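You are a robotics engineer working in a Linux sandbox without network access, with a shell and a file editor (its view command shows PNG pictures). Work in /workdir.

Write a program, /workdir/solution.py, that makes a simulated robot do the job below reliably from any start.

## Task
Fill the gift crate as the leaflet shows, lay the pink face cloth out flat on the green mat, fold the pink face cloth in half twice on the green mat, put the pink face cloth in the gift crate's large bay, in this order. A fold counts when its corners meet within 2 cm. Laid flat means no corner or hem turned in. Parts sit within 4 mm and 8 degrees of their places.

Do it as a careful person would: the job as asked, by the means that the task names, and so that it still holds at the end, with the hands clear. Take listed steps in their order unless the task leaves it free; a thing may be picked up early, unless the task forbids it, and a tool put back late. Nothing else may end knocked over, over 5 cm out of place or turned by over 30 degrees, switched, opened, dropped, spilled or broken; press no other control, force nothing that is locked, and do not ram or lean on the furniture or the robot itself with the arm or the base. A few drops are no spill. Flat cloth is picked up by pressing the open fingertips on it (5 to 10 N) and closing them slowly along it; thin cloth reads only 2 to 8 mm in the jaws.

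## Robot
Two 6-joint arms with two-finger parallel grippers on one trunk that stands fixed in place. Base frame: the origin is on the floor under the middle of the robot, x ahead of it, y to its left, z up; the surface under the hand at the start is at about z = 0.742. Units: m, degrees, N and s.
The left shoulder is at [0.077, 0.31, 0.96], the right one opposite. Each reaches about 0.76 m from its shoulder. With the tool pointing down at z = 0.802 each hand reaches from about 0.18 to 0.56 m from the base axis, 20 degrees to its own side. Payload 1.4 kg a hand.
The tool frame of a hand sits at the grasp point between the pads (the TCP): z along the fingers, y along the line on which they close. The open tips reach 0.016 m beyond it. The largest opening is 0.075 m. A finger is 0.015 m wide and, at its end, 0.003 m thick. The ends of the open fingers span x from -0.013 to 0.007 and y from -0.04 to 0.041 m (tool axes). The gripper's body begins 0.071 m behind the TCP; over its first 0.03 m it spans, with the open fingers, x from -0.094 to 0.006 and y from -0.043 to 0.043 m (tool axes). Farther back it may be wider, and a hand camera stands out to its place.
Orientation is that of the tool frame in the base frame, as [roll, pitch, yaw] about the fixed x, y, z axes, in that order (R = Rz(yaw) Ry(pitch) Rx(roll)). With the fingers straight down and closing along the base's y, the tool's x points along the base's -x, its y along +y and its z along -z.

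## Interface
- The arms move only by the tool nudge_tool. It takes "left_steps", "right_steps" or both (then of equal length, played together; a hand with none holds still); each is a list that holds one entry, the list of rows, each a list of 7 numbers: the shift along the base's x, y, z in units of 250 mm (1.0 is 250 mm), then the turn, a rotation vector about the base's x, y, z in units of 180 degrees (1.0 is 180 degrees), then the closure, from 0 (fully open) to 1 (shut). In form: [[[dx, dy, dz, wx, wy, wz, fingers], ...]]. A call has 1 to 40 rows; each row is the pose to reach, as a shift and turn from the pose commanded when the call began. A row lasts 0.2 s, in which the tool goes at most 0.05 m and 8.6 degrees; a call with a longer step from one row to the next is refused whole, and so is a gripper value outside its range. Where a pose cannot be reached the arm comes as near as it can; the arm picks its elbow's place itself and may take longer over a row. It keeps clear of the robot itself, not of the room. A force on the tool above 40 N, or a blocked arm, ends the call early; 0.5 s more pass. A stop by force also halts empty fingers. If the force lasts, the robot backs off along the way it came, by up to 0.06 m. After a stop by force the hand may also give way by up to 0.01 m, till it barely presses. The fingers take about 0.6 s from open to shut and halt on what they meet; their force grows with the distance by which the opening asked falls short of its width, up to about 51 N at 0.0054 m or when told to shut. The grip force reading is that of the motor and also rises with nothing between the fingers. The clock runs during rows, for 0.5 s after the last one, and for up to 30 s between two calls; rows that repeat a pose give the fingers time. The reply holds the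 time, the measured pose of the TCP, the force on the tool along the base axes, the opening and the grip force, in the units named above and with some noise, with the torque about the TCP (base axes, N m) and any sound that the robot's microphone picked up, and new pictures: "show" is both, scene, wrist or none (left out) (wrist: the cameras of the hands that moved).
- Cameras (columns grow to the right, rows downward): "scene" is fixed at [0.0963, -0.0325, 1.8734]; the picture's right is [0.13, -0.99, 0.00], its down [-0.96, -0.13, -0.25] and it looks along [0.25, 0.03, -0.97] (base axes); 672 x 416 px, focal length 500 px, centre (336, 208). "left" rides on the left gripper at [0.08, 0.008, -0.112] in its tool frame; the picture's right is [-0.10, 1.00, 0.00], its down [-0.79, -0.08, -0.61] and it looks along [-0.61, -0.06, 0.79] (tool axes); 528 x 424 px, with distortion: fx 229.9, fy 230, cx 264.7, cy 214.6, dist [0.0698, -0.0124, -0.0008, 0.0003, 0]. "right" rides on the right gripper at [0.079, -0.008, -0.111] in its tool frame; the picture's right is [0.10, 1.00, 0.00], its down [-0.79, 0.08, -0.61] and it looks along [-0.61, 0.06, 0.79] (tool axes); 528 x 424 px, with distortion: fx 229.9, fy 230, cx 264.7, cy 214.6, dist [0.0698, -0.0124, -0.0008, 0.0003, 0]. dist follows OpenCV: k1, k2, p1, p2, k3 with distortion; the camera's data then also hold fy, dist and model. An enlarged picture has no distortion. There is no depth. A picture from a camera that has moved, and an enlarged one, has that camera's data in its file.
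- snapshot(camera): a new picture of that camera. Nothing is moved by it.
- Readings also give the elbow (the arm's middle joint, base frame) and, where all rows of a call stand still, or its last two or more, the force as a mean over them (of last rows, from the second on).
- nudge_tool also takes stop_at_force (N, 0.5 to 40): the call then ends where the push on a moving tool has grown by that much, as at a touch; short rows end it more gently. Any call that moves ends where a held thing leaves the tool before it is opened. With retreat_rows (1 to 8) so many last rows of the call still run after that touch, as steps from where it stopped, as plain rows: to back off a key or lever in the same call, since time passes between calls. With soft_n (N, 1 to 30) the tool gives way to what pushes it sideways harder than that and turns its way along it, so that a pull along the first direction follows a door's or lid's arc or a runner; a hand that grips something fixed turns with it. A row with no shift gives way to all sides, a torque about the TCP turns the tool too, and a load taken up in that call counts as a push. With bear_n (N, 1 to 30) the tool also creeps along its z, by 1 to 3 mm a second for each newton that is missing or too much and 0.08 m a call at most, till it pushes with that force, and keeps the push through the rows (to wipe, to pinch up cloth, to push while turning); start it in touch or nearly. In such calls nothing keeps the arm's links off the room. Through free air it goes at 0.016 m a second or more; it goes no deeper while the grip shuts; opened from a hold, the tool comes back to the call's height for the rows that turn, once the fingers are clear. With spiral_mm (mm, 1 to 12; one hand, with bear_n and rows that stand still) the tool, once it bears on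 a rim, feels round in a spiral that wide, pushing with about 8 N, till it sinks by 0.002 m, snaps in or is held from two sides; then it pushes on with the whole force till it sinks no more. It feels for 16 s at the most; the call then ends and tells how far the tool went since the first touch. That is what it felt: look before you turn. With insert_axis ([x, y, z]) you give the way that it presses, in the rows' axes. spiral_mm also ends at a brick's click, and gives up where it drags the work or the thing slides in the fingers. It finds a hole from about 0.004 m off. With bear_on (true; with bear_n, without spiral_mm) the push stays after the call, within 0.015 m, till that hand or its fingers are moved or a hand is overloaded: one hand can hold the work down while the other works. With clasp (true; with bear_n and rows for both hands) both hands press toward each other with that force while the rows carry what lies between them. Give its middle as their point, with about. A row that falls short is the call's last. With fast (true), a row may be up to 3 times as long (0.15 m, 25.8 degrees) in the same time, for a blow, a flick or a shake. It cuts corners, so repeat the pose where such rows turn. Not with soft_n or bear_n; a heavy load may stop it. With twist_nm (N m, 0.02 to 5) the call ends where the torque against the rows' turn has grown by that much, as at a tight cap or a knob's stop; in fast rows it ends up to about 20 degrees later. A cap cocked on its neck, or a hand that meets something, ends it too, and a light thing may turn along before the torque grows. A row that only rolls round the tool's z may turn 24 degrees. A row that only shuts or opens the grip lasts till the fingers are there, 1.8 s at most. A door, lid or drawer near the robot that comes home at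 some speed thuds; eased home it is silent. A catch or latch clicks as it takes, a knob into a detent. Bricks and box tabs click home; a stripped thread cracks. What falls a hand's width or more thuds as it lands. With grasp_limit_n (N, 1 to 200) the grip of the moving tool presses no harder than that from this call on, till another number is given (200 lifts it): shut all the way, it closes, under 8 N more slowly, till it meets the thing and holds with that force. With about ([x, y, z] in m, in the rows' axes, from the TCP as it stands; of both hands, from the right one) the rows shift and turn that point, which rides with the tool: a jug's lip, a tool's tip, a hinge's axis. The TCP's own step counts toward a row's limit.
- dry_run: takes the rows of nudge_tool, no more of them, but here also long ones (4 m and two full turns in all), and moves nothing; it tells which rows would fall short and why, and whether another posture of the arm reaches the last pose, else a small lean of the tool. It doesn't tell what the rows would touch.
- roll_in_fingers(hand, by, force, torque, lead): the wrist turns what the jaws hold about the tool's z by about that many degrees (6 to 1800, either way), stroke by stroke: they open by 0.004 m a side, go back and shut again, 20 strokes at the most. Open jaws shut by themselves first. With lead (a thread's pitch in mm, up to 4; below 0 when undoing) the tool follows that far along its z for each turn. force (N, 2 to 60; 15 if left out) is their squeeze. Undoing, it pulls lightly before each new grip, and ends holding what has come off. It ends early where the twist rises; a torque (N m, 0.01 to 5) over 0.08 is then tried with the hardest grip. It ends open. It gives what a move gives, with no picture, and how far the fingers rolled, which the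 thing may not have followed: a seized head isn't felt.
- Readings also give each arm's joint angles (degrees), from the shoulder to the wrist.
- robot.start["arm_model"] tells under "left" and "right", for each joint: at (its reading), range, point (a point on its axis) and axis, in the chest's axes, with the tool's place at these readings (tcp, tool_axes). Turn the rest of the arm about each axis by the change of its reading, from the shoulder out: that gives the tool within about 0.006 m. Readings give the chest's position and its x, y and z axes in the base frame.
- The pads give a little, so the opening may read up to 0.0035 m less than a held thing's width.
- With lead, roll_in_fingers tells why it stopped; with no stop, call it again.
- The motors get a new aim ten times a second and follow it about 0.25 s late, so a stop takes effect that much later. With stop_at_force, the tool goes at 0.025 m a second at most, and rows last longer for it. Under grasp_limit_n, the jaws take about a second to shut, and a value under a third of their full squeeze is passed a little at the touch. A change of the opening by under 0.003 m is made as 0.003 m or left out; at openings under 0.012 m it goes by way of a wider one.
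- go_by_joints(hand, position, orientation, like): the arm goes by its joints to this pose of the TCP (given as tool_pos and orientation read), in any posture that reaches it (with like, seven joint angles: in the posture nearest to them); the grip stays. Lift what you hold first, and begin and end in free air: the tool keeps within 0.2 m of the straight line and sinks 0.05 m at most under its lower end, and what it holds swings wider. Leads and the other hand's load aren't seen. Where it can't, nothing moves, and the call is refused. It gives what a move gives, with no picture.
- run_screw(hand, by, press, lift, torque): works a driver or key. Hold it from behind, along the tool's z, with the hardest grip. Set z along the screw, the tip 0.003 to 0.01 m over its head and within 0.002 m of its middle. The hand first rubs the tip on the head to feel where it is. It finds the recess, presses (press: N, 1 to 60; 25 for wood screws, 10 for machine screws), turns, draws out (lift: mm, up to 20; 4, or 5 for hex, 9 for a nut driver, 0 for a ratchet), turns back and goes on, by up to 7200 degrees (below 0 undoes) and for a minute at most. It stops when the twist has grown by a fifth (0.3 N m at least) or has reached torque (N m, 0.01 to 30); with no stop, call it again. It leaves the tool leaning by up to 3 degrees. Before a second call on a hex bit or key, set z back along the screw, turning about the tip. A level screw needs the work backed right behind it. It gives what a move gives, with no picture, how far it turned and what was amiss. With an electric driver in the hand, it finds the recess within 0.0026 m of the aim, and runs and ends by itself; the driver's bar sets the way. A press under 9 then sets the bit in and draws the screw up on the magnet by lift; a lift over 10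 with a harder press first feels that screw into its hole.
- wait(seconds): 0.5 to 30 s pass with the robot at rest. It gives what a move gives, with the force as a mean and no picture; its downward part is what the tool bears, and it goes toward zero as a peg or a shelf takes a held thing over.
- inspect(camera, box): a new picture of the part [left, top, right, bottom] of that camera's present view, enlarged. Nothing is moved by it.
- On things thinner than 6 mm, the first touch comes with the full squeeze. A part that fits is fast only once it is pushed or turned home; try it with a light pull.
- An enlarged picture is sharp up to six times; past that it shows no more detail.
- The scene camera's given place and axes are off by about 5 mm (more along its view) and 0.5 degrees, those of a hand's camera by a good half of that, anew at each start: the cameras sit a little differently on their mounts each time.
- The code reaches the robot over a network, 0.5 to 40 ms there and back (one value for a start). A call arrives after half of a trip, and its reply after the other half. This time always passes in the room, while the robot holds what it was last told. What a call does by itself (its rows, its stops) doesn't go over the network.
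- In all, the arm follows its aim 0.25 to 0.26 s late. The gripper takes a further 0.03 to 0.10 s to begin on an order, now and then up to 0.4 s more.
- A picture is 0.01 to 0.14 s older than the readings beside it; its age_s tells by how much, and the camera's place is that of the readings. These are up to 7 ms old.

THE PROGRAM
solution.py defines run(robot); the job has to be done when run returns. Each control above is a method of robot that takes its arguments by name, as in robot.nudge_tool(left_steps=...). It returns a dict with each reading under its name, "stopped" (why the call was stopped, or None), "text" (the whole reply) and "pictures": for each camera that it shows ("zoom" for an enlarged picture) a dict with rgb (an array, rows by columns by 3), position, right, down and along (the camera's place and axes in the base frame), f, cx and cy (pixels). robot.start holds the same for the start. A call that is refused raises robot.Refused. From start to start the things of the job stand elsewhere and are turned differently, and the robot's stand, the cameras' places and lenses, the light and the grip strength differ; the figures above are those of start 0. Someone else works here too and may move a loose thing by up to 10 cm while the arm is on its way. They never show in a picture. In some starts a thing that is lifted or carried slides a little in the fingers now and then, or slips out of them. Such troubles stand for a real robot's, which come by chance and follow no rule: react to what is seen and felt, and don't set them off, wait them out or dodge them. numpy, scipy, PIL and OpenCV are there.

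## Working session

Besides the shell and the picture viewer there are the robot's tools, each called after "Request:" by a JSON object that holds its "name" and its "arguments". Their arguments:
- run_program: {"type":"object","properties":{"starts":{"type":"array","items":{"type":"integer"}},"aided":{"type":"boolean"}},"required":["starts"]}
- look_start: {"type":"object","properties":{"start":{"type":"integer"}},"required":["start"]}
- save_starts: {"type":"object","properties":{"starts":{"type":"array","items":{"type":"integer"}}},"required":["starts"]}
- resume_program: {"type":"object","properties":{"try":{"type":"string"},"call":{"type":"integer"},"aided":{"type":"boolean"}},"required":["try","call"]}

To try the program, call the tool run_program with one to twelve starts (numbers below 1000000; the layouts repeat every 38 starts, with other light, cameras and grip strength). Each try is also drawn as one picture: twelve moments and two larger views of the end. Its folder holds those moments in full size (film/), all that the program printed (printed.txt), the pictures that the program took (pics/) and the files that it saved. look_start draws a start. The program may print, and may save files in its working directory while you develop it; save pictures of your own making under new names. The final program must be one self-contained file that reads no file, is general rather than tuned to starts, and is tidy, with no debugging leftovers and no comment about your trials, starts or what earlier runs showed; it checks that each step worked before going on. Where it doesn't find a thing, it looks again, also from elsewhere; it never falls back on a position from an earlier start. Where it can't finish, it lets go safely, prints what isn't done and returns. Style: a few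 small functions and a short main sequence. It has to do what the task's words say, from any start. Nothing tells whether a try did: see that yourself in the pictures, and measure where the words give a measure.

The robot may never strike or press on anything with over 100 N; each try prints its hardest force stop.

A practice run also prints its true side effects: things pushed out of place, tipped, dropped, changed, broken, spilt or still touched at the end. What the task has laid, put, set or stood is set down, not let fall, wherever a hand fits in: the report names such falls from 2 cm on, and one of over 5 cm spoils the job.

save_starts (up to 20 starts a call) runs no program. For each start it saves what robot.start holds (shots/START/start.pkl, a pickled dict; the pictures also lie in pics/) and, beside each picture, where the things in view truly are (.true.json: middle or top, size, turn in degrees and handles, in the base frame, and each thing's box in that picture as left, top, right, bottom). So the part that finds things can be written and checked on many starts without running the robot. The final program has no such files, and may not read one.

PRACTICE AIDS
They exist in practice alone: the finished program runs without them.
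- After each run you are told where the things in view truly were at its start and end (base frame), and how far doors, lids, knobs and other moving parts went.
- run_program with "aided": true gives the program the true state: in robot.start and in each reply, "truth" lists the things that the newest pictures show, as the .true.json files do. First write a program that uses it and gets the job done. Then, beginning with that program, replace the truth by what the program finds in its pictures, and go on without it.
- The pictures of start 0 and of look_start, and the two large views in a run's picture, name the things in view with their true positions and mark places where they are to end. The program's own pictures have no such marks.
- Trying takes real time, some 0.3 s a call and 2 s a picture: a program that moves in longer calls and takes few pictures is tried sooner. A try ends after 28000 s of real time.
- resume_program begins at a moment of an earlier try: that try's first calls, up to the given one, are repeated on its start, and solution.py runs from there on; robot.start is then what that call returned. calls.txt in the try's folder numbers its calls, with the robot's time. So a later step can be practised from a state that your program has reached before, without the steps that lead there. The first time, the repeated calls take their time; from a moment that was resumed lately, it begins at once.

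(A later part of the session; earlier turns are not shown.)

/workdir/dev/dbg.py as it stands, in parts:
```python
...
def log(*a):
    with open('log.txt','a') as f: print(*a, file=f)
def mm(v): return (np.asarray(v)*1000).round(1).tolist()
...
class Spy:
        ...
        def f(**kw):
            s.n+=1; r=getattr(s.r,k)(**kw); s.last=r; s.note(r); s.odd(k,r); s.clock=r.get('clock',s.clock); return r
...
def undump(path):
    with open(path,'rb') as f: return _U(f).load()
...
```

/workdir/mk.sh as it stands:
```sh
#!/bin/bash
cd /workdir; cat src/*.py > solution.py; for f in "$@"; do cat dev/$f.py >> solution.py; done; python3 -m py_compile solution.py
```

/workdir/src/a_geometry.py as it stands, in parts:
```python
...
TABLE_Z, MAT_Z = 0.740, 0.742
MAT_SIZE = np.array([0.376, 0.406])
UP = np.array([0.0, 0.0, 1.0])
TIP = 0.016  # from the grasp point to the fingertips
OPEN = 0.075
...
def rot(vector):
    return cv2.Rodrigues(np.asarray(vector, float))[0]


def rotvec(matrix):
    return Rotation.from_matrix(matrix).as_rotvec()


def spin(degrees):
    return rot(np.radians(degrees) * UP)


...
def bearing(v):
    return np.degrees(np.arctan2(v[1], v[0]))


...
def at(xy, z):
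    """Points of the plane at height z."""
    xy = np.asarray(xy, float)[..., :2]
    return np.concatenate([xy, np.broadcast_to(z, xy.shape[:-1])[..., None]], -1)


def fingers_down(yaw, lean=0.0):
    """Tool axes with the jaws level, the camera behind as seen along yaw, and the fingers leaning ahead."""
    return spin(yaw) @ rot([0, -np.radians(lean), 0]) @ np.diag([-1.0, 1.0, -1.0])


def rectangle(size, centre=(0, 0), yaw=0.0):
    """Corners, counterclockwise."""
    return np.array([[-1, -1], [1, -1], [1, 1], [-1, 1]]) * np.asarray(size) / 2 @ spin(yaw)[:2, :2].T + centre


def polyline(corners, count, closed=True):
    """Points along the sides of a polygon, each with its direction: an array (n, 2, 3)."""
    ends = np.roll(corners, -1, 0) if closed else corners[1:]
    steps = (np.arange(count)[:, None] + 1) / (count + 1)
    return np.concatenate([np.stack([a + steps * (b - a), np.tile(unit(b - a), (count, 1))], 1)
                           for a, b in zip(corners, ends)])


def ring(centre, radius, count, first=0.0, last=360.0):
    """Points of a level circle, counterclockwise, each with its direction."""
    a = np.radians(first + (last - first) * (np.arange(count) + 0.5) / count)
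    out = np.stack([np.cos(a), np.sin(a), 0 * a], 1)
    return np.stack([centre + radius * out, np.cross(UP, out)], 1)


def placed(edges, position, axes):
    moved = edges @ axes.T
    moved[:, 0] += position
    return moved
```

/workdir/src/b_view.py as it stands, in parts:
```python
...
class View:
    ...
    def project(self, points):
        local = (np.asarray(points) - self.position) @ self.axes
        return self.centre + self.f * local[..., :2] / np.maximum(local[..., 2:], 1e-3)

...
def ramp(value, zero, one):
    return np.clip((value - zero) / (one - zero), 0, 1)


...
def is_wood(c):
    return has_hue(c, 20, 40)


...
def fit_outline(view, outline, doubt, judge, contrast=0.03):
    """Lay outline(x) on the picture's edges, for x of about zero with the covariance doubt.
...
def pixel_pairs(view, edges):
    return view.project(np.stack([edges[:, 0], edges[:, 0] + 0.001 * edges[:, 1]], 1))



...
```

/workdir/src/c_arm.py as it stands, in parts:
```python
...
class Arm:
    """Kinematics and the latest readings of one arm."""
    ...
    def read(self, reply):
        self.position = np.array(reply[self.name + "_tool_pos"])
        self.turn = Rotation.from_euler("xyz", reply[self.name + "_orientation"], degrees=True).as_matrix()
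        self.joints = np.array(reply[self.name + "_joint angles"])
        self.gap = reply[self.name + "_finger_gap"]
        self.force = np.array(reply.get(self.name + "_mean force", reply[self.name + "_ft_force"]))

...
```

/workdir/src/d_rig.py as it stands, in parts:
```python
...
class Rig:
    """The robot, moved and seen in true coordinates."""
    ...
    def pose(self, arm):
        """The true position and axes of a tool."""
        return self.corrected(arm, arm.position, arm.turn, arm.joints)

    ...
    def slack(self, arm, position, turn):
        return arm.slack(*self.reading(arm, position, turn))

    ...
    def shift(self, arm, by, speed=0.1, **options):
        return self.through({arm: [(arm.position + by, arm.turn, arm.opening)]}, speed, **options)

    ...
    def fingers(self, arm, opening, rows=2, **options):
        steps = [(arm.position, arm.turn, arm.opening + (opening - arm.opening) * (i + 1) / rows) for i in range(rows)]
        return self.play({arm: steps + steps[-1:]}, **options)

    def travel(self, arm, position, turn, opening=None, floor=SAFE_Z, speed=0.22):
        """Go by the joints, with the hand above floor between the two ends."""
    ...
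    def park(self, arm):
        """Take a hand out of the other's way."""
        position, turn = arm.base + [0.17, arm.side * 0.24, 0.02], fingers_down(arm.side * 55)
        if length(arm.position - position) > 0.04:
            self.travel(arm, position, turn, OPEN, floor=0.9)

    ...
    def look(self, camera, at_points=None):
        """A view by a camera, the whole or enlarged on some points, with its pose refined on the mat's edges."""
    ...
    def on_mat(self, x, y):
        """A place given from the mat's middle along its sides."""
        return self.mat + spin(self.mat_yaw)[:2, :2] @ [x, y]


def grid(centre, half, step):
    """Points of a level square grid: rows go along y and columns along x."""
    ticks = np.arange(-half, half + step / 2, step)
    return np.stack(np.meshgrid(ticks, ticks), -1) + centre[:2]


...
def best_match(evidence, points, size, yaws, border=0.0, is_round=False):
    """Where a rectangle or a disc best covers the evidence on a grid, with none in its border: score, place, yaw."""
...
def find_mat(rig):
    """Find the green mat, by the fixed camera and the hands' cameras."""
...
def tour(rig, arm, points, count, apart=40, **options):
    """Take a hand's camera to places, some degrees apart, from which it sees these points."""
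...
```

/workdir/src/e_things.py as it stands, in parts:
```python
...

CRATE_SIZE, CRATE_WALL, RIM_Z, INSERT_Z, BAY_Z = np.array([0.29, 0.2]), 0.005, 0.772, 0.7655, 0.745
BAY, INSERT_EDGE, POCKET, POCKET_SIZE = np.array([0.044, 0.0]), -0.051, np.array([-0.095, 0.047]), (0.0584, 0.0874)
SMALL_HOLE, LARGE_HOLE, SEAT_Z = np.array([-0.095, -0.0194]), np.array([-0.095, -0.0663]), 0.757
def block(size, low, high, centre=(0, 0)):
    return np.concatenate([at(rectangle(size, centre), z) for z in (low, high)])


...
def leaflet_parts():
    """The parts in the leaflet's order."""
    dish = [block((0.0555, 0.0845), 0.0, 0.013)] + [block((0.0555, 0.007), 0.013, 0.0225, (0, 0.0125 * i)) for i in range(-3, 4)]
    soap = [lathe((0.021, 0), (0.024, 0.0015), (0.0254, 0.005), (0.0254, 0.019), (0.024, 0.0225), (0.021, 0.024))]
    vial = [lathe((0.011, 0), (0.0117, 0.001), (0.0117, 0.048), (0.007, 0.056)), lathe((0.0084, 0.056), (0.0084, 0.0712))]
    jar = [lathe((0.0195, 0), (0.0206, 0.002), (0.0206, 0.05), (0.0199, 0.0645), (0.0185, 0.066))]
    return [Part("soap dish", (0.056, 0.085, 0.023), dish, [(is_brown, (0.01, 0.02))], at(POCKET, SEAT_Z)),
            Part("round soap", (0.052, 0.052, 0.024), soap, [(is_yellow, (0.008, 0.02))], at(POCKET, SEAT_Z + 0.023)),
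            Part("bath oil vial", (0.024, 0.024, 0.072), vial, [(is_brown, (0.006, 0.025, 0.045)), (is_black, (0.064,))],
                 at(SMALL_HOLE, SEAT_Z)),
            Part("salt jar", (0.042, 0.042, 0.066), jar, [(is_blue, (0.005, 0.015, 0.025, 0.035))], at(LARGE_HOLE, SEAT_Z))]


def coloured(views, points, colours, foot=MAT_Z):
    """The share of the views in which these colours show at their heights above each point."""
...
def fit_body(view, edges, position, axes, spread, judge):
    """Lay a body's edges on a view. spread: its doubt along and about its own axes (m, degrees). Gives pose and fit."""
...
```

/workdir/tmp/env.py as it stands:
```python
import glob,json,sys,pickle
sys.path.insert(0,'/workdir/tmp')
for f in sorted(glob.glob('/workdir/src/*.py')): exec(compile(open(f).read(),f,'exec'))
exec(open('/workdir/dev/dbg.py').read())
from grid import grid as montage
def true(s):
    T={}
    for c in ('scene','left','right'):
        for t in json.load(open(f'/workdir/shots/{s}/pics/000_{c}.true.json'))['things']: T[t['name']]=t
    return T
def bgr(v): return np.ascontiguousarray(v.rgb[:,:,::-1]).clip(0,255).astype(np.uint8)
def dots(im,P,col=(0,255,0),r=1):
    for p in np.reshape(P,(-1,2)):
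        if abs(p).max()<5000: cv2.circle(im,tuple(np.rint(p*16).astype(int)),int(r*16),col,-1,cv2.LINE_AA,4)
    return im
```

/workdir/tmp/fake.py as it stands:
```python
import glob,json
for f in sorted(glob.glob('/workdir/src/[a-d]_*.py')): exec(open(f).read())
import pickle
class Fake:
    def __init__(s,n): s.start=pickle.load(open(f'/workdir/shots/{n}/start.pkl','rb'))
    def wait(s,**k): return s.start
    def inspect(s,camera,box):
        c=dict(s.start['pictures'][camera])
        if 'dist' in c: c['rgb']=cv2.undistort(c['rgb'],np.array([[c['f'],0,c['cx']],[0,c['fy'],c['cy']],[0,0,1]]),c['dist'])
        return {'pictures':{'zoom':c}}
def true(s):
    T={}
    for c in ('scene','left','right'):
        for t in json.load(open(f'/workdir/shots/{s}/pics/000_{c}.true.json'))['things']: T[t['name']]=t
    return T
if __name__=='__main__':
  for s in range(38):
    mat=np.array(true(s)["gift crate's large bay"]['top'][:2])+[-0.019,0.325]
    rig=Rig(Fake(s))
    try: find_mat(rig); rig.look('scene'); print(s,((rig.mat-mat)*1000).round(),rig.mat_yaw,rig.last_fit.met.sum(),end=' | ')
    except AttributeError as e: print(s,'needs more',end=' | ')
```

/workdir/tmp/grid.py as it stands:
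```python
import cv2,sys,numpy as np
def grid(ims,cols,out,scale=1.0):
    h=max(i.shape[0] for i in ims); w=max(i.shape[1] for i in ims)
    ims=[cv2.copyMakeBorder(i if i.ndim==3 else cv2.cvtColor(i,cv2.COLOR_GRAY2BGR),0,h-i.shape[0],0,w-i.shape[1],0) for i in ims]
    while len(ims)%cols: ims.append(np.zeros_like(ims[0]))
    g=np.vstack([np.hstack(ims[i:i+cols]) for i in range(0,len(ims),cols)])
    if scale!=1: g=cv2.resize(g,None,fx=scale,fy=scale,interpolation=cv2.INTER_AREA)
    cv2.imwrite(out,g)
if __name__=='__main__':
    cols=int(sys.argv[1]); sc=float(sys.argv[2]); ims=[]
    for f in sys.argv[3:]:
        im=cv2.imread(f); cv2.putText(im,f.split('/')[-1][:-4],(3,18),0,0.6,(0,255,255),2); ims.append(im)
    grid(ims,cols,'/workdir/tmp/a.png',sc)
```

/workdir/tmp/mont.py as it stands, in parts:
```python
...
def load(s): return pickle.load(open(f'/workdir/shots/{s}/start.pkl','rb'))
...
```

View /workdir/tmp/a.png

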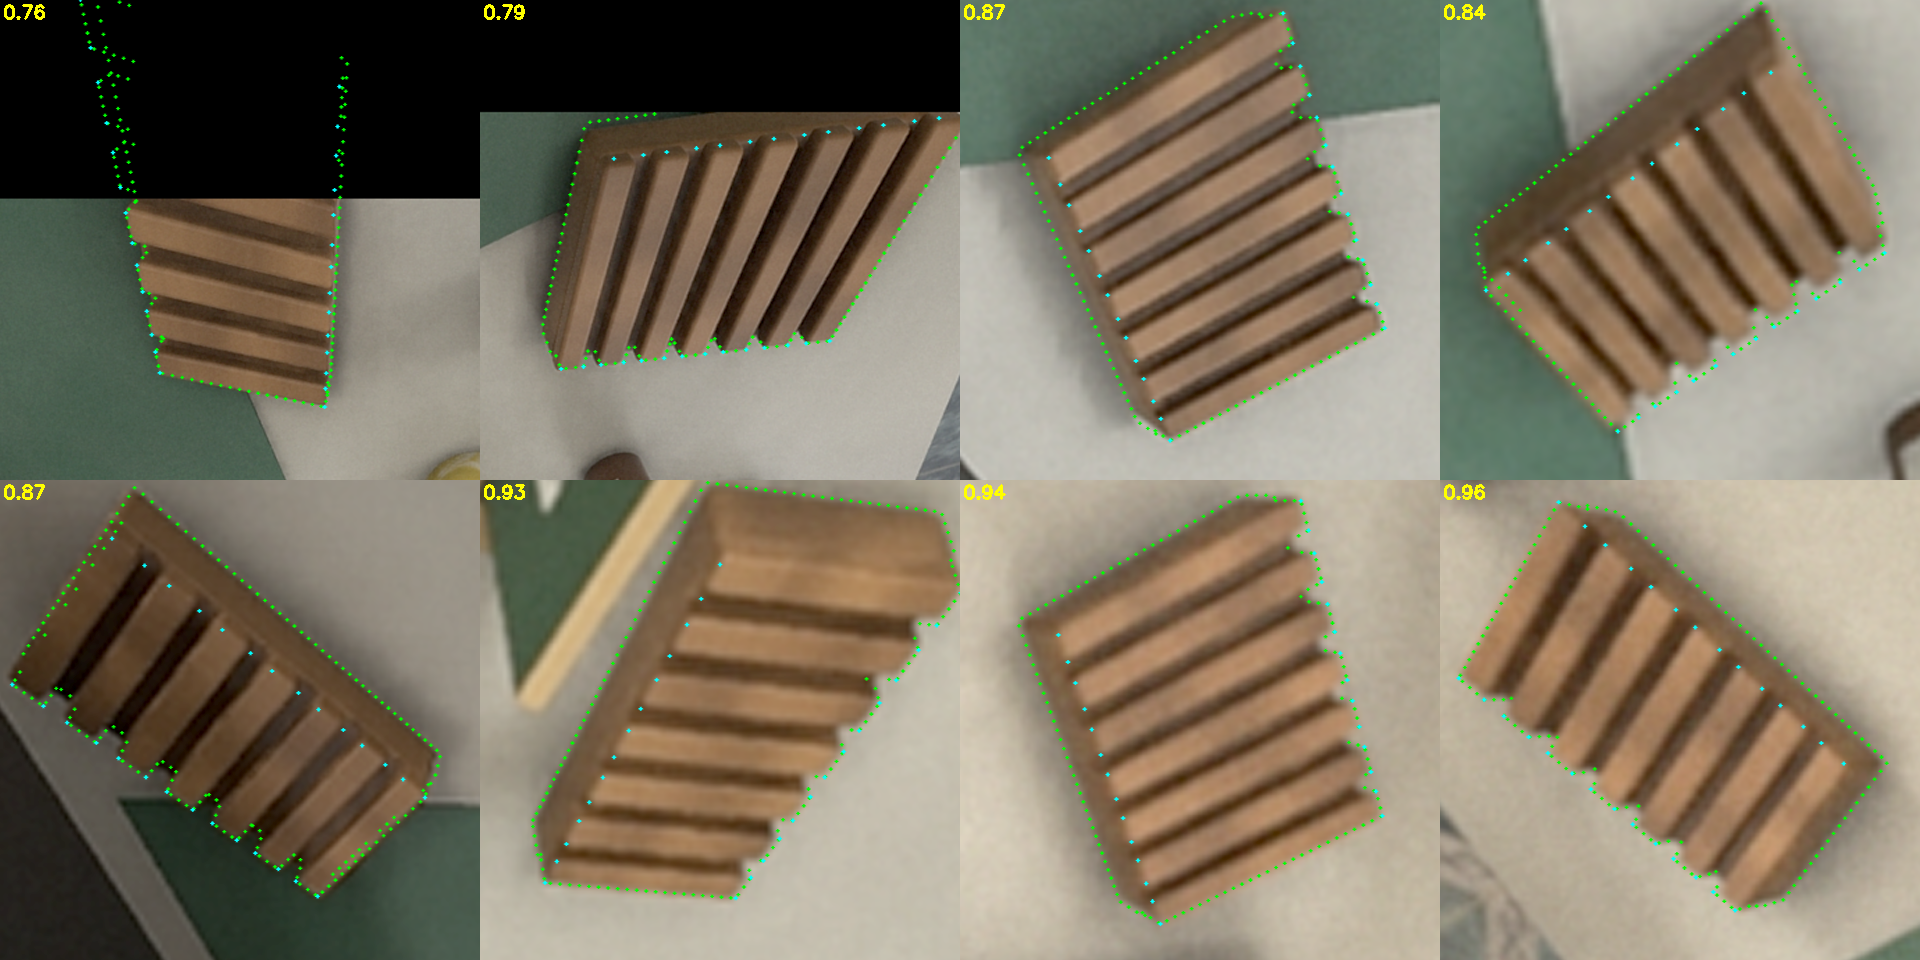

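```bash
cd /workdir && sed -i 's/block((0.0555, 0.007), 0.013, 0.0225/block((0.054, 0.007), 0.013, 0.0225/' src/e_things.py && cat >> src/e_things.py <<'E'


def crate_edge(inside, outside):
    """The crate's top faces are lighter than its walls."""
    return is_wood(inside) * np.maximum(ramp(inside[..., 2] - outside[..., 2], 0.0, 0.1), 1 - is_wood(outside))


@dataclass
class Crate:
    """The crate's pose. Heights in its own frame are those above the floor of the room."""
    position: np.ndarray
    axes: np.ndarray

    def place(self, points):
        return self.position + (points - RIM_Z * UP) @ self.axes.T

    @property
    def pieces(self):
        return [self.place(block(CRATE_SIZE, TABLE_Z, RIM_Z))]

    @property
    def edges(self):
        inner = CRATE_SIZE - 2 * CRATE_WALL
        holes = np.r_[ring(at(SMALL_HOLE, INSERT_Z), 0.013, 28), ring(at(LARGE_HOLE, INSERT_Z), 0.0221, 44)]
        edges = np.r_[polyline(at(rectangle(CRATE_SIZE), RIM_Z), 24), polyline(at(rectangle(inner)[::-1], RIM_Z), 24),
                      polyline(at(rectangle(POCKET_SIZE, POCKET)[::-1], INSERT_Z), 16), holes * [[1], [-1]],
                      polyline(at([[INSERT_EDGE, -0.085], [INSERT_EDGE, 0.085]], INSERT_Z), 30, False)]
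        return placed(edges, self.place(np.zeros(3)), self.axes)

    def fitted(self, view, spread):
        """The crate as it lies on a view's edges, and how many of them it meets."""
        position, axes, fit = fit_body(view, self.edges, self.position, self.axes, spread, crate_edge)
        return Crate(position, axes), fit


def spot_crate(views, around, radius):
    """Find the crate by its colour and its edges, or give None."""
    points = grid(around, radius, 0.008)
    _, place, yaw = best_match(coloured(views, points, [(is_wood, (0.02,))]), points, CRATE_SIZE, np.arange(-90, 90, 3), 0.02)
    fits = [Crate(at(place, RIM_Z), spin(yaw + half)).fitted(view, (0.008, 0.008, 0.001, 0.3, 0.3, 2.5))
            for half in (0, 180) for view in views]
    crate, fit = max(fits, key=lambda found: found[1].met.sum())
    crate.fits = fits
    return crate if fit.met.sum() > 60 and fit.share > 0.45 else None
E
cat > tmp/t5.py <<'E'
exec(open('/workdir/tmp/env.py').read())
ims=[]
for s in (4,8,11,13,27,29,33,6):
    rig,V=undump(f'runs/019_start{s}/survey.pkl'); T=true(s)
    for c,v,j in V: v.rgb=v.rgb.astype(np.float32)
    views=[v for c,v,j in V if c!='left']
    c=spot_crate(views,rig.on_mat(0,-0.2),0.5)
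    rel=lambda c:(spin(-rig.mat_yaw)[:2,:2]@(c.position[:2]-rig.mat))
    print(s,mm(rel(c)),round(bearing(c.axes[:,0])-rig.mat_yaw,1),'|',*[f"{f.met.sum()}/{f.share:.2f}{np.rint(1000*(k.position-c.position)).astype(int).tolist() if f.share>.45 else ''}" for k,f in c.fits])
    k=int(np.argmax([f.met.sum() for _,f in c.fits])); v=views[k%len(views)]; im=bgr(v); P=v.project(c.edges[:,0]); f=c.fits[k][1]
    dots(im,P[f.met],(0,255,0),0.8); dots(im,P[f.seen&~f.met],(0,0,255),0.8); x0,y0=np.maximum(P.min(0)-5,0).astype(int); x1,y1=(P.max(0)+5).astype(int); im=im[y0:y1,x0:x1]; z=440/max(im.shape); ims.append(cv2.resize(im,None,fx=z,fy=z))
montage(ims,4,'tmp/a.png')
from fake import Fake
R=Arm('right',Fake(0).start); seen=set()
for s in range(38):
    mat=np.array(true(s)["gift crate's large bay"]['top'][:2])+[-0.019,0.3275]; key=tuple(mat.round(3))
    if key in seen: continue
    seen.add(key); cr=mat+[-0.025,-0.3275]; out=f'{s} {mat.round(3)}'
    for nm,pl,z in (('dish',POCKET,.775),('vial',SMALL_HOLE,.80),('jar',LARGE_HOLE,.80)):
        out+=f' {nm} '+''.join('#' if min(R.slack(at(cr+pl,z+dz),fingers_down(y)) for dz in (0,0.04))>3 else '.' for y in range(-135,136,15))
    if mat[0]<0.36 or abs(mat[1])>0.09: print(out)
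E
python3 tmp/t5.py
```

```text
4 [-23.8, -314.7] 0.0 | 71/0.49[0, -6, 3] 202/0.95[0, -8, 3] 92/0.52[0, -7, 2] 267/0.75[0, 0, 0] 82/0.29 75/0.86[1, -9, 3] 80/0.29 151/0.42
8 [-23.3, -322.1] -0.2 | 232/0.76[0, 1, 0] 144/0.61[0, 1, 0] 147/0.84[-1, -1, 0] 260/0.77[0, 0, 0] 96/0.30 81/0.27 53/0.69[1, -1, 1] 121/0.36
11 [-23.6, -322.3] -0.1 | 106/0.58[-1, 1, 0] 197/0.92[-2, 0, 0] 263/0.78[0, 0, -1] 298/0.84[0, 0, 0] 104/0.36 72/0.67[0, -1, 1] 113/0.38 143/0.41
13 [-27.2, -323.7] -0.1 | 101/0.65[3, 1, -2] 217/0.84[0, 0, 0] 78/0.75[-2, 0, -1] 96/0.27 84/0.31 47/0.51[18, 0, -1] 69/0.31 47/0.13
27 [-25.1, -323.4] -0.0 | 204/0.77[2, 2, -1] 211/0.84[0, 0, 0] 77/0.50[1, 0, 0] 152/0.43 95/0.32 69/0.62[9, 0, 0] 98/0.36 109/0.32
29 [-26.2, -320.7] -0.0 | 213/0.75[0, 0, 0] 181/0.83[1, -2, 1] 92/0.77[-9, -5, 2] 78/0.22 73/0.28 57/0.66[11, -3, 1] 71/0.33 96/0.27
33 [-23.4, -322.4] -0.0 | 264/0.79[0, 0, 0] 98/0.82[-6, 0, 0] 237/0.71[-1, 0, -1] 71/0.20 125/0.39 99/0.36 107/0.34 96/0.27
6 [-23.6, -321.8] -0.0 | 82/0.49[1, 0, 0] 123/0.66[-2, -3, 0] 209/0.88[0, -2, 0] 281/0.80[0, 0, 0] 72/0.26 75/0.28 62/0.77[1, -2, 1] 102/0.29
1 [0.383 0.128] dish ....############### vial ...################ jar ..#################
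3 [ 0.383 -0.122] dish ################... vial ###############.... jar ###############....
10 [ 0.333 -0.022] dish .#################. vial ################... jar ###############....
13 [0.333 0.078] dish ...################ vial ..################# jar ##################.
19 [ 0.433 -0.122] dish ################... vial ###############.... jar ###############....
23 [ 0.333 -0.122] dish ################... vial ###############.... jar ##############.....
33 [ 0.383 -0.272] dish ##############..... vial ##############..... jar #############......
35 [ 0.333 -0.073] dish #################.. vial ###############.... jar ###############....
```

View /workdir/tmp/a.png

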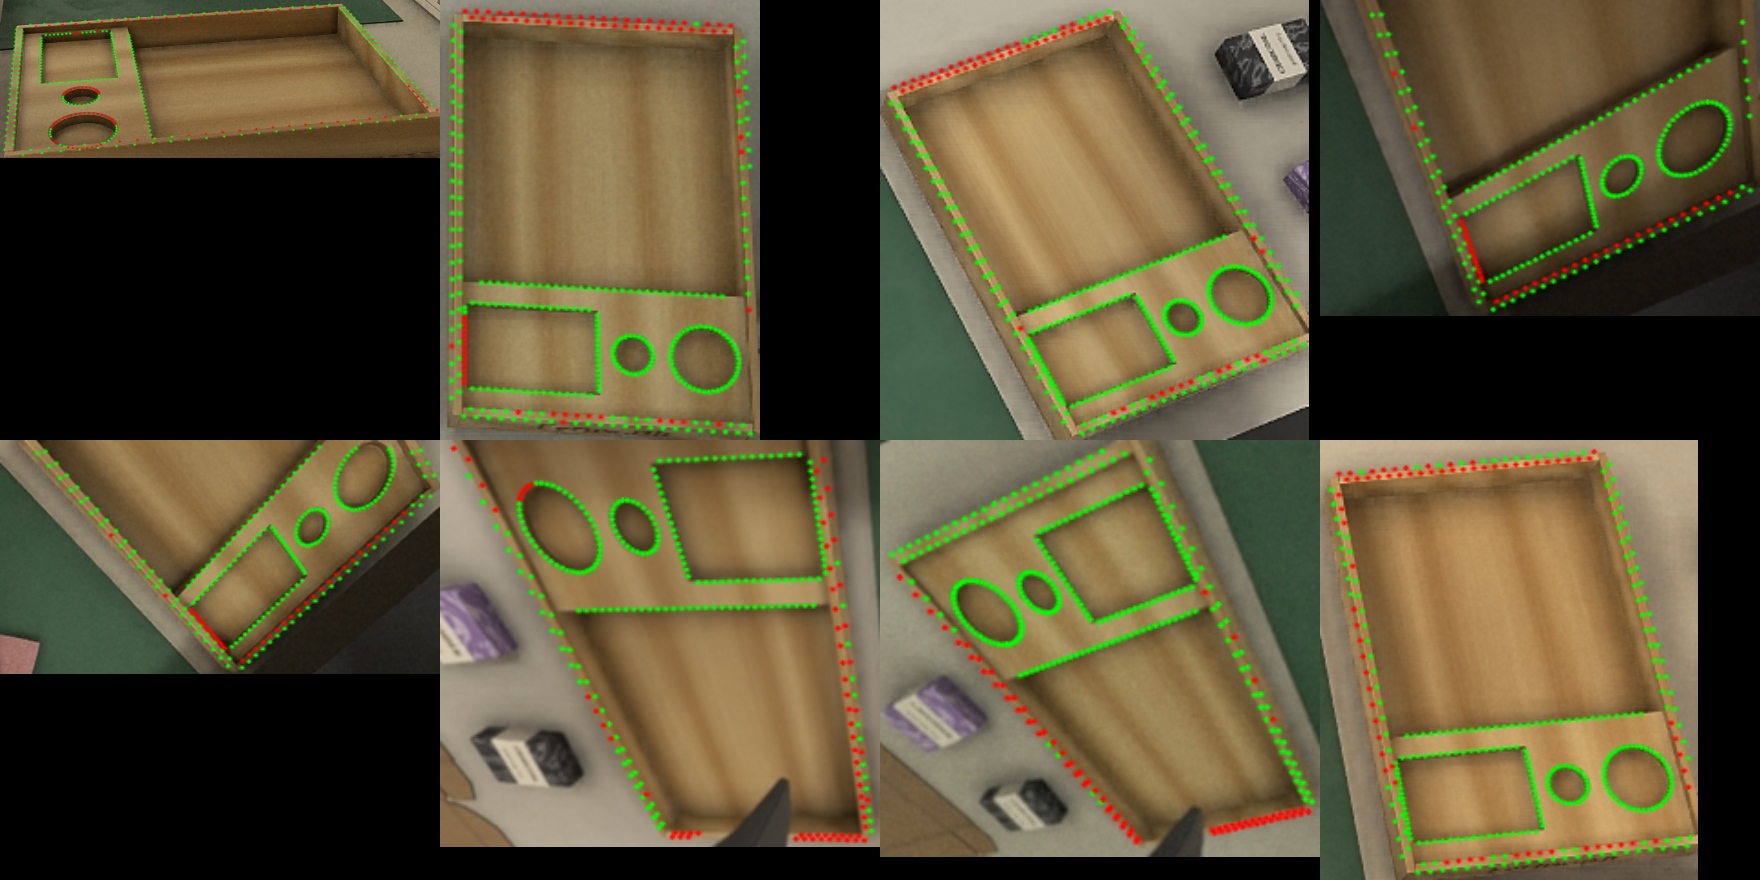

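```bash
cd /workdir && sed -i 's/MAT_SIZE = np.array(\[0.376, 0.406\])/MAT_SIZE = np.array([0.38, 0.41])/' src/a_geometry.py && cat >> tmp/env.py <<'E'
def survey(s):
    rig,V=undump(f'/workdir/runs/019_start{s}/survey.pkl'); m=at(rig.mat,MAT_Z)
    for c,v,j in V: v.rgb=v.rgb.astype(np.float32); v.position=m+(v.position-m)*1.0102
    T=true(s); off=rig.mat-(np.array(T["gift crate's large bay"]['top'][:2])+[-0.019,0.325])
    return rig,V,T,off
E
cat > tmp/t6.py <<'E'
exec(open('/workdir/tmp/env.py').read())
names='L W wall insz edge px py pw pl sx sy sr lx ly lr'.split()
P0=np.array([.29,.2,.005,.7655,-.0515,-.096,.0475,.059,.0883,-.096,-.0196,.0131,-.096,-.067,.0223])
def E(P):
    L,W,w,z,e,px,py,pw,pl,sx,sy,sr,lx,ly,lr=P
    holes=np.r_[ring(at([sx,sy],z),sr,28),ring(at([lx,ly],z),lr,44)]
    return np.r_[polyline(at(rectangle([L,W]),RIM_Z),24),polyline(at(rectangle([L-2*w,W-2*w])[::-1],RIM_Z),24),polyline(at(rectangle([pw,pl],[px,py])[::-1],z),16),holes*[[1],[-1]],polyline(at([[e,-.085],[e,.085]],z),30,False)]
views=[]
for s in (8,11,13,27,29,33,6):
    rig,V,T,off=survey(s)
    for c,v,j in V:
        if c!='left': views.append((v,Crate(at(rig.on_mat(-.025,-.325),RIM_Z),spin(rig.mat_yaw))))
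off,mat,V=undump('runs/018_start5/views.pkl'); m=at(mat,MAT_Z)
for t,v in V:
    if t[0]=='r': v.rgb=v.rgb.astype(np.float32); v.position=m+(v.position-m)*1.0102; views.append((v,Crate(at(mat+[-.025,-.325],RIM_Z),np.eye(3))))
sd=np.r_[[.002]*3,[.006]*3,[.0007]*15]
for it in range(3):
    H=np.zeros((15,15)); g=np.zeros(15); sh=[]; Z=[]
    for i,(v,c) in enumerate(views):
        if it==0:
            c,_=c.fitted(v,(.005,.005,.002,.5,.5,1.5)); views[i]=(v,c)
        out=lambda x:pixel_pairs(v,placed(placed(E(P0+x[6:]),-RIM_Z*UP,np.eye(3)),c.position+x[:3],rot(x[3:6])@c.axes))
        f=fit_outline(v,out,np.diag(sd**2),crate_edge)
        if f.share<0.6 or f.met.sum()<80: continue
        A=f.information+np.diag(1/sd**2); b=A@f.x; A[6:,6:]-=np.diag(1/sd[6:]**2)
        K=A[6:,:6]@np.linalg.inv(A[:6,:6]); H+=A[6:,6:]-K@A[:6,6:]; g+=b[6:]-K@b[:6]; sh.append(f.share); Z.append(c.position[2]+f.x[2])
    pr=np.diag(1/np.r_[1e-5,1e-5,[.003]*13]**2); P0=P0+np.linalg.solve(H+pr,g)
    print(len(sh),np.mean(sh).round(3),np.mean(Z).round(4),dict(zip(names,mm(P0))))
E
python3 tmp/t6.py; python3 -c "
import json,glob
seen=set()
for f in glob.glob('/workdir/shots/*/pics/*.true.json'):
    for t in json.load(open(f))['things']:
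        if t['name'] in ('gift crate','gift leaflet','lip balm display','display sign','sign rest') and t['name'] not in seen: seen.add(t['name']); print(f[15:18],t)
"
```

```text
33 0.872 0.7707 {'L': 290.0, 'W': 200.0, 'wall': 5.6, 'insz': 765.9, 'edge': -50.8, 'px': -95.0, 'py': 47.3, 'pw': 58.4, 'pl': 88.2, 'sx': -95.1, 'sy': -19.4, 'sr': 12.9, 'lx': -95.1, 'ly': -66.3, 'lr': 22.1}
33 0.872 0.7711 {'L': 290.0, 'W': 200.0, 'wall': 5.7, 'insz': 766.2, 'edge': -50.8, 'px': -95.0, 'py': 47.0, 'pw': 58.4, 'pl': 87.7, 'sx': -95.0, 'sy': -19.4, 'sr': 12.9, 'lx': -95.0, 'ly': -66.2, 'lr': 22.1}
33 0.858 0.7711 {'L': 290.0, 'W': 200.0, 'wall': 5.7, 'insz': 766.3, 'edge': -50.8, 'px': -95.0, 'py': 46.8, 'pw': 58.3, 'pl': 87.2, 'sx': -95.0, 'sy': -19.3, 'sr': 12.9, 'lx': -95.0, 'ly': -66.2, 'lr': 22.1}
3/p {'name': 'lip balm display', 'centre': [0.413, 0.5, 0.782], 'size': [0.16, 0.162, 0.085], 'yaw': -90.0, 'tilt': 0, 'foot_top_z': [0.74, 0.825], 'box': [111, 304, 197, 413]}
23/ {'name': 'display sign', 'centre': [0.408, 0.3, 0.78], 'size': [0.13, 0.006, 0.07], 'yaw': -90.0, 'tilt': 0, 'foot_top_z': [0.745, 0.815], 'box': [171, 249, 224, 288]}
17/ {'name': 'gift crate', 'centre': [0.458, -0.4, 0.756], 'size': [0.2, 0.29, 0.032], 'yaw': -90.0, 'tilt': 0, 'foot_top_z': [0.74, 0.772], 'box': [458, 187, 553, 317]}
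27/ {'name': 'gift leaflet', 'centre': [0.656, -0.013, 0.873], 'size': [0.42, 0.193, 0.265], 'yaw': -84.0, 'tilt': 0, 'foot_top_z': [0.74, 1.005], 'box': [120, 63, 331, 290]}
27/ {'name': 'sign rest', 'centre': [0.408, 0.4, 0.749], 'size': [0.15, 0.044, 0.018], 'yaw': -90.0, 'tilt': 0, 'foot_top_z': [0.74, 0.758], 'box': [189, 357, 261, 416]}
```

```bash
cd /workdir && sed -i 's/np.array(\[0.29, 0.2\]), 0.005, 0.772, 0.7655, 0.745/np.array([0.29, 0.2]), 0.0057, 0.772, 0.766, 0.745/; s/np.array(\[0.044, 0.0\]), -0.051,/np.array([0.044, 0.0]), -0.0508,/' src/e_things.py
cat > dev/e13.py <<'E'
def run(robot):
    rig=Rig(Spy(robot)); R=rig.right
    def dry(poses):
        rows=[[*((p-R.position)/0.25).tolist(),*(rotvec(t@R.turn.T)/np.pi).tolist(),float(1-o/OPEN)] for p,t,o in poses]
        return robot.dry_run(right_steps=[rows])
    first=True
    for y,yaw,z,o in ((-0.3,-90,0.78,0.065),(-0.3,90,0.78,0.065),(-0.3,-90,0.80,0.03),(-0.2,90,0.78,0.065),(-0.4,-90,0.78,0.065),(-0.3,0,0.78,0.05),(-0.1,30,0.76,0.05),(-0.3,-90,0.86,0.065)):
        T=fingers_down(yaw); xs=np.arange(0.30,0.149,-0.005)
        r=dry([(np.array([0.30,y,z]),T,o)]+[(np.array([x,y,z]),T,o) for x in xs])
        if first: log(r.keys()); first=False
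        log(y,yaw,z,o,r['text'][:420].replace('\n',' '))
E
./mk.sh dbg e13
```

```text
(no output)
```

Request:
{"name": "run_program", "arguments": {"starts": [13]}}

```text
start 13: the program ran to its end; ended at 0 s after 8 calls; force stops 0; side effects: none; picture: runs/020_start13/film.png
truly, at the start (base frame, m): soap dish middle [0.196, 0.313, 0.753], turned 130.0 degrees; round soap middle [0.33, 0.342, 0.752], turned 73.0 degrees; bath oil vial middle [0.426, 0.308, 0.776], turned 99.0 degrees; salt jar middle [0.512, 0.381, 0.773], turned 44.0 degrees; pink face cloth middle [0.343, 0.135, 0.763], its own corners [[0.346, 0.21, 0.751], [0.288, 0.128, 0.745], [0.366, 0.0, 0.745], [0.409, 0.211, 0.747]], 34% lying open; green mat top [0.333, 0.075, 0.742], turned 90.0 degrees; gift crate's large bay top [0.352, -0.25, 0.745], turned 90.0 degrees; pink cap middle [0.212, 0.5, 0.753], turned -90.0 degrees; yellow cap middle [0.212, 0.541, 0.753], turned -90.0 degrees; yellow cap middle [0.253, 0.5, 0.753], turned -90.0 degrees; green cap middle [0.253, 0.541, 0.753], turned -90.0 degrees; green cap middle [0.212, 0.459, 0.753], turned -90.0 degrees; yellow cap middle [0.253, 0.459, 0.753], turned -90.0 degrees; green cap middle [0.294, 0.5, 0.753], turned -90.0 degrees; pink cap middle [0.294, 0.541, 0.753], turned -90.0 degrees; cap tray middle [0.253, 0.5, 0.744], turned -90.0 degrees
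truly, at the end (base frame, m): soap dish middle [0.196, 0.313, 0.753], turned 130.0 degrees; round soap middle [0.33, 0.342, 0.752], turned 73.0 degrees; bath oil vial middle [0.426, 0.308, 0.776], turned 99.0 degrees; salt jar middle [0.512, 0.381, 0.773], turned 44.0 degrees; pink face cloth middle [0.343, 0.135, 0.763], its own corners [[0.346, 0.21, 0.751], [0.288, 0.128, 0.745], [0.366, 0.0, 0.745], [0.409, 0.211, 0.747]], 34% lying open; green mat top [0.333, 0.075, 0.742], turned 90.0 degrees; gift crate's large bay top [0.352, -0.25, 0.745], turned 90.0 degrees; pink cap middle [0.212, 0.5, 0.753], turned -90.0 degrees; yellow cap middle [0.212, 0.541, 0.753], turned -90.0 degrees; yellow cap middle [0.253, 0.5, 0.753], turned -90.0 degrees; green cap middle [0.253, 0.541, 0.753], turned -90.0 degrees; green cap middle [0.212, 0.459, 0.753], turned -90.0 degrees; yellow cap middle [0.253, 0.459, 0.753], turned -90.0 degrees; green cap middle [0.294, 0.5, 0.753], turned -90.0 degrees; pink cap middle [0.294, 0.541, 0.753], turned -90.0 degrees; cap tray middle [0.253, 0.5, 0.744], turned -90.0 degrees
```

```bash
cd /workdir && cat runs/020_start13/log.txt
```

```text
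dict_keys(['stopped', 'text', 'right hand would fall short', 'pictures'])
-0.3 -90 0.78 0.065 right hand would fall short: row 18, 19, 20, 21, 22, 23, 24, 25, 26, 27, 28, 29, 30, 31, 32 (row 18: the arm would meet the robot's body; short by 0.008 m and 0.0 degrees; no clear posture reaches the last pose from here)
-0.3 90 0.78 0.065 right hand would fall short: row 18, 19, 20, 21, 22, 23, 24, 25, 26, 27, 28, 29, 30, 31, 32 (row 18: the arm would meet the robot's body; short by 0.008 m and 0.0 degrees; no clear posture reaches the last pose from here)
-0.3 -90 0.8 0.03 right hand would fall short: row 18, 19, 20, 21, 22, 23, 24, 25, 26, 27, 28, 29, 30, 31, 32 (row 18: the arm would meet the robot's body; short by 0.008 m and 0.0 degrees; no clear posture reaches the last pose from here)
-0.2 90 0.78 0.065 right hand would fall short: row 18, 19, 20, 21, 22, 23, 24, 25, 26, 27, 28, 29, 30, 31, 32 (row 18: the arm would meet the robot's body; short by 0.008 m and 0.0 degrees; no clear posture reaches the last pose from here)
-0.4 -90 0.78 0.065 right hand would fall short: row 18, 19, 20, 21, 22, 23, 24, 25, 26, 27, 28, 29, 30, 31, 32 (row 18: the arm would meet the robot's body; short by 0.008 m and 0.0 degrees; no clear posture reaches the last pose from here)
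-0.3 0 0.78 0.05 right hand would fall short: row 23, 24, 25, 26, 27, 28, 29, 30, 31, 32 (row 23: the arm would meet the robot's body; short by 0.008 m and 0.0 degrees; no clear posture reaches the last pose from here)
-0.1 30 0.76 0.05 right hand would fall short: row 23, 24, 25, 26, 27, 28, 29, 30, 31, 32 (row 23: the arm would meet the robot's body; short by 0.007 m and 0.0 degrees; no clear posture reaches the last pose from here)
-0.3 -90 0.86 0.065 right hand would fall short: row 22, 23, 24, 25, 26, 27, 28, 29, 30, 31, 32 (row 22: the arm would meet the robot's body; short by 0.008 m and 0.0 degrees; no clear posture reaches the last pose from here)
```

```bash
cd /workdir && cat > dev/e13.py <<'E'
def run(robot):
    rig=Rig(Spy(robot)); R=rig.right
    def dry(poses):
        rows=[[*((p-R.position)/0.25).tolist(),*(rotvec(t@R.turn.T)/np.pi).tolist(),float(1-o/OPEN)] for p,t,o in poses]
        return robot.dry_run(right_steps=[rows])
    import re
    def limit(y,T,z,o):
        xs=np.arange(0.30,0.149,-0.005)
        t=dry([(np.array([x,y,z]),T,o) for x in xs])['text']; m=re.search(r'\(row (\d+): (.*?); short by ([\d.]+)',t)
        return (round(xs[int(m[1])-1]+float(m[3]),3), m[2][-8:]) if m else t[:60]
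    for o in (0.056,0.0):
        rig.fingers(R,o,4)
        log(o,[limit(-0.3,fingers_down(-90),z,o) for z in (0.76,0.78,0.8,0.82,0.84)])
        log(' roll',[limit(-0.3,rot([0,np.radians(a),0])@fingers_down(-90),0.78,o) for a in (5,10,15)])
        log(' yaw',[limit(-0.3,fingers_down(a),0.78,o) for a in (0,-20,-40,-60,-75,-105)])
        log(' lean',[limit(-0.3,fingers_down(0,a),0.76,o) for a in (-10,0,10,20,30)])
    rig.fingers(R,OPEN)
    rig.robot.T={"gift crate's large bay":{'top':[0.352,-0.25]}}
    find_mat(rig); rig.look('scene'); rig.park(rig.left)
    side=at([rig.on_mat(x,y) for x in (-0.15,0.15) for y in (0.15,-0.2,-0.42)],MAT_Z); V=[]
    for _ in tour(rig,R,side,2): V.append(rig.look('right'))
    c=spot_crate(V,rig.on_mat(0,-0.3),0.4); log(c.position,bearing(c.axes[:,0]))
    T=fingers_down(0); p=c.place(np.array([0.115,0,0.757+TIP]))
    rig.travel(R,p,T,0.05); log(rig.pose(R)[0],R.force)
    for k in range(3):
        log(rig.shift(R,[0.016,0,0],stop_at_force=12),rig.pose(R)[0],R.force)
    rig.shift(R,[-0.01,0,0.0]);rig.shift(R,[-0.0,0,0.06])
    c=spot_crate([rig.look('right')],rig.on_mat(0,-0.3),0.4); log(c and (c.position,bearing(c.axes[:,0])))
    rig.park(R)
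E
./mk.sh dbg e13
```

```text
(no output)
```

Request:
{"name": "run_program", "arguments": {"starts": [13]}}

```text
start 13: the program ran to its end; ended at 42 s after 70 calls; force stops 0; side effects: none; picture: runs/021_start13/film.png
truly, at the start (base frame, m): soap dish middle [0.196, 0.313, 0.753], turned 130.0 degrees; round soap middle [0.33, 0.342, 0.752], turned 73.0 degrees; bath oil vial middle [0.426, 0.308, 0.776], turned 99.0 degrees; salt jar middle [0.512, 0.381, 0.773], turned 44.0 degrees; pink face cloth middle [0.343, 0.135, 0.763], its own corners [[0.346, 0.21, 0.751], [0.288, 0.128, 0.745], [0.366, 0.0, 0.745], [0.409, 0.211, 0.747]], 34% lying open; green mat top [0.333, 0.075, 0.742], turned 90.0 degrees; gift crate's large bay top [0.352, -0.25, 0.745], turned 90.0 degrees; pink cap middle [0.212, 0.5, 0.753], turned -90.0 degrees; yellow cap middle [0.212, 0.541, 0.753], turned -90.0 degrees; yellow cap middle [0.253, 0.5, 0.753], turned -90.0 degrees; green cap middle [0.253, 0.541, 0.753], turned -90.0 degrees; green cap middle [0.212, 0.459, 0.753], turned -90.0 degrees; yellow cap middle [0.253, 0.459, 0.753], turned -90.0 degrees; green cap middle [0.294, 0.5, 0.753], turned -90.0 degrees; pink cap middle [0.294, 0.541, 0.753], turned -90.0 degrees; cap tray middle [0.253, 0.5, 0.744], turned -90.0 degrees
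truly, at the end (base frame, m): soap dish middle [0.196, 0.313, 0.753], turned 130.0 degrees; round soap middle [0.33, 0.342, 0.752], turned 73.0 degrees; bath oil vial middle [0.426, 0.308, 0.776], turned 99.0 degrees; salt jar middle [0.512, 0.381, 0.773], turned 44.0 degrees; pink face cloth middle [0.343, 0.135, 0.763], its own corners [[0.346, 0.21, 0.751], [0.288, 0.128, 0.745], [0.366, 0.0, 0.745], [0.409, 0.211, 0.747]], 34% lying open; green mat top [0.333, 0.075, 0.742], turned 90.0 degrees; gift crate's large bay top [0.372, -0.251, 0.745], turned 91.0 degrees; yellow cap middle [0.212, 0.541, 0.753], turned -90.0 degrees; green cap middle [0.253, 0.541, 0.753], turned -90.0 degrees; pink cap middle [0.212, 0.5, 0.753], turned -90.0 degrees; yellow cap middle [0.253, 0.5, 0.753], turned -90.0 degrees; brown soap box left front ear middle [0.221, -0.559, 0.741], turned to 0.0 degrees (shut 90.0, open 0.0); pink cap middle [0.294, 0.541, 0.753], turned -90.0 degrees; green cap middle [0.212, 0.459, 0.753], turned -90.0 degrees; green cap middle [0.294, 0.5, 0.753], turned -90.0 degrees; yellow cap middle [0.253, 0.459, 0.753], turned -90.0 degrees
truly, parts that move: brown soap box left front ear turns from 90 (shut) to 0 (open) degrees: 0 at the start, 0 to 0 on the way, 0 at the end
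```

```bash
cd /workdir && cat runs/021_start13/log.txt | sed 's/np.float64//g'
```

```text
0.056 [((0.218), "t's body"), ((0.218), "t's body"), ((0.218), "t's body"), ((0.21), "t's body"), ((0.203), "t's body")]
 roll [((0.213), "t's body"), ((0.208), "t's body"), ((0.202), "t's body")]
 yaw [((0.202), "t's body"), ((0.196), "t's body"), ((0.202), "t's body"), ((0.213), "t's body"), ((0.217), "t's body"), ((0.239), "t's body")]
 lean [((0.181), "t's body"), ((0.207), "t's body"), ((0.281), "t's body"), ((0.326), "t's body"), ((0.359), "t's body")]
0.0 [((0.208), "t's body"), ((0.208), "t's body"), ((0.189), "t's body"), ((0.181), "t's body"), ((0.173), "t's body")]
 roll [((0.201), "t's body"), ((0.194), "t's body"), ((0.185), "t's body")]
 yaw [((0.203), "t's body"), ((0.197), "t's body"), ((0.192), "t's body"), ((0.202), "t's body"), ((0.206), "t's body"), ((0.224), "t's body")]
 lean [((0.181), "t's body"), ((0.207), "t's body"), ((0.281), "t's body"), ((0.326), "t's body"), ((0.359), "t's body")]
[ 0.2834 -0.2461  0.7733] -1.3966319616608913
[ 0.3963 -0.252   0.7759] [ 0.3 -1.   1.2]
None [ 0.4144 -0.2494  0.774 ] [-4.5 -0.8  1.9]
None [ 0.4254 -0.2496  0.7762] [-5.5 -0.5  2.7]
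None [ 0.4385 -0.2497  0.7773] [-6.4 -0.3  5.8]
None
```

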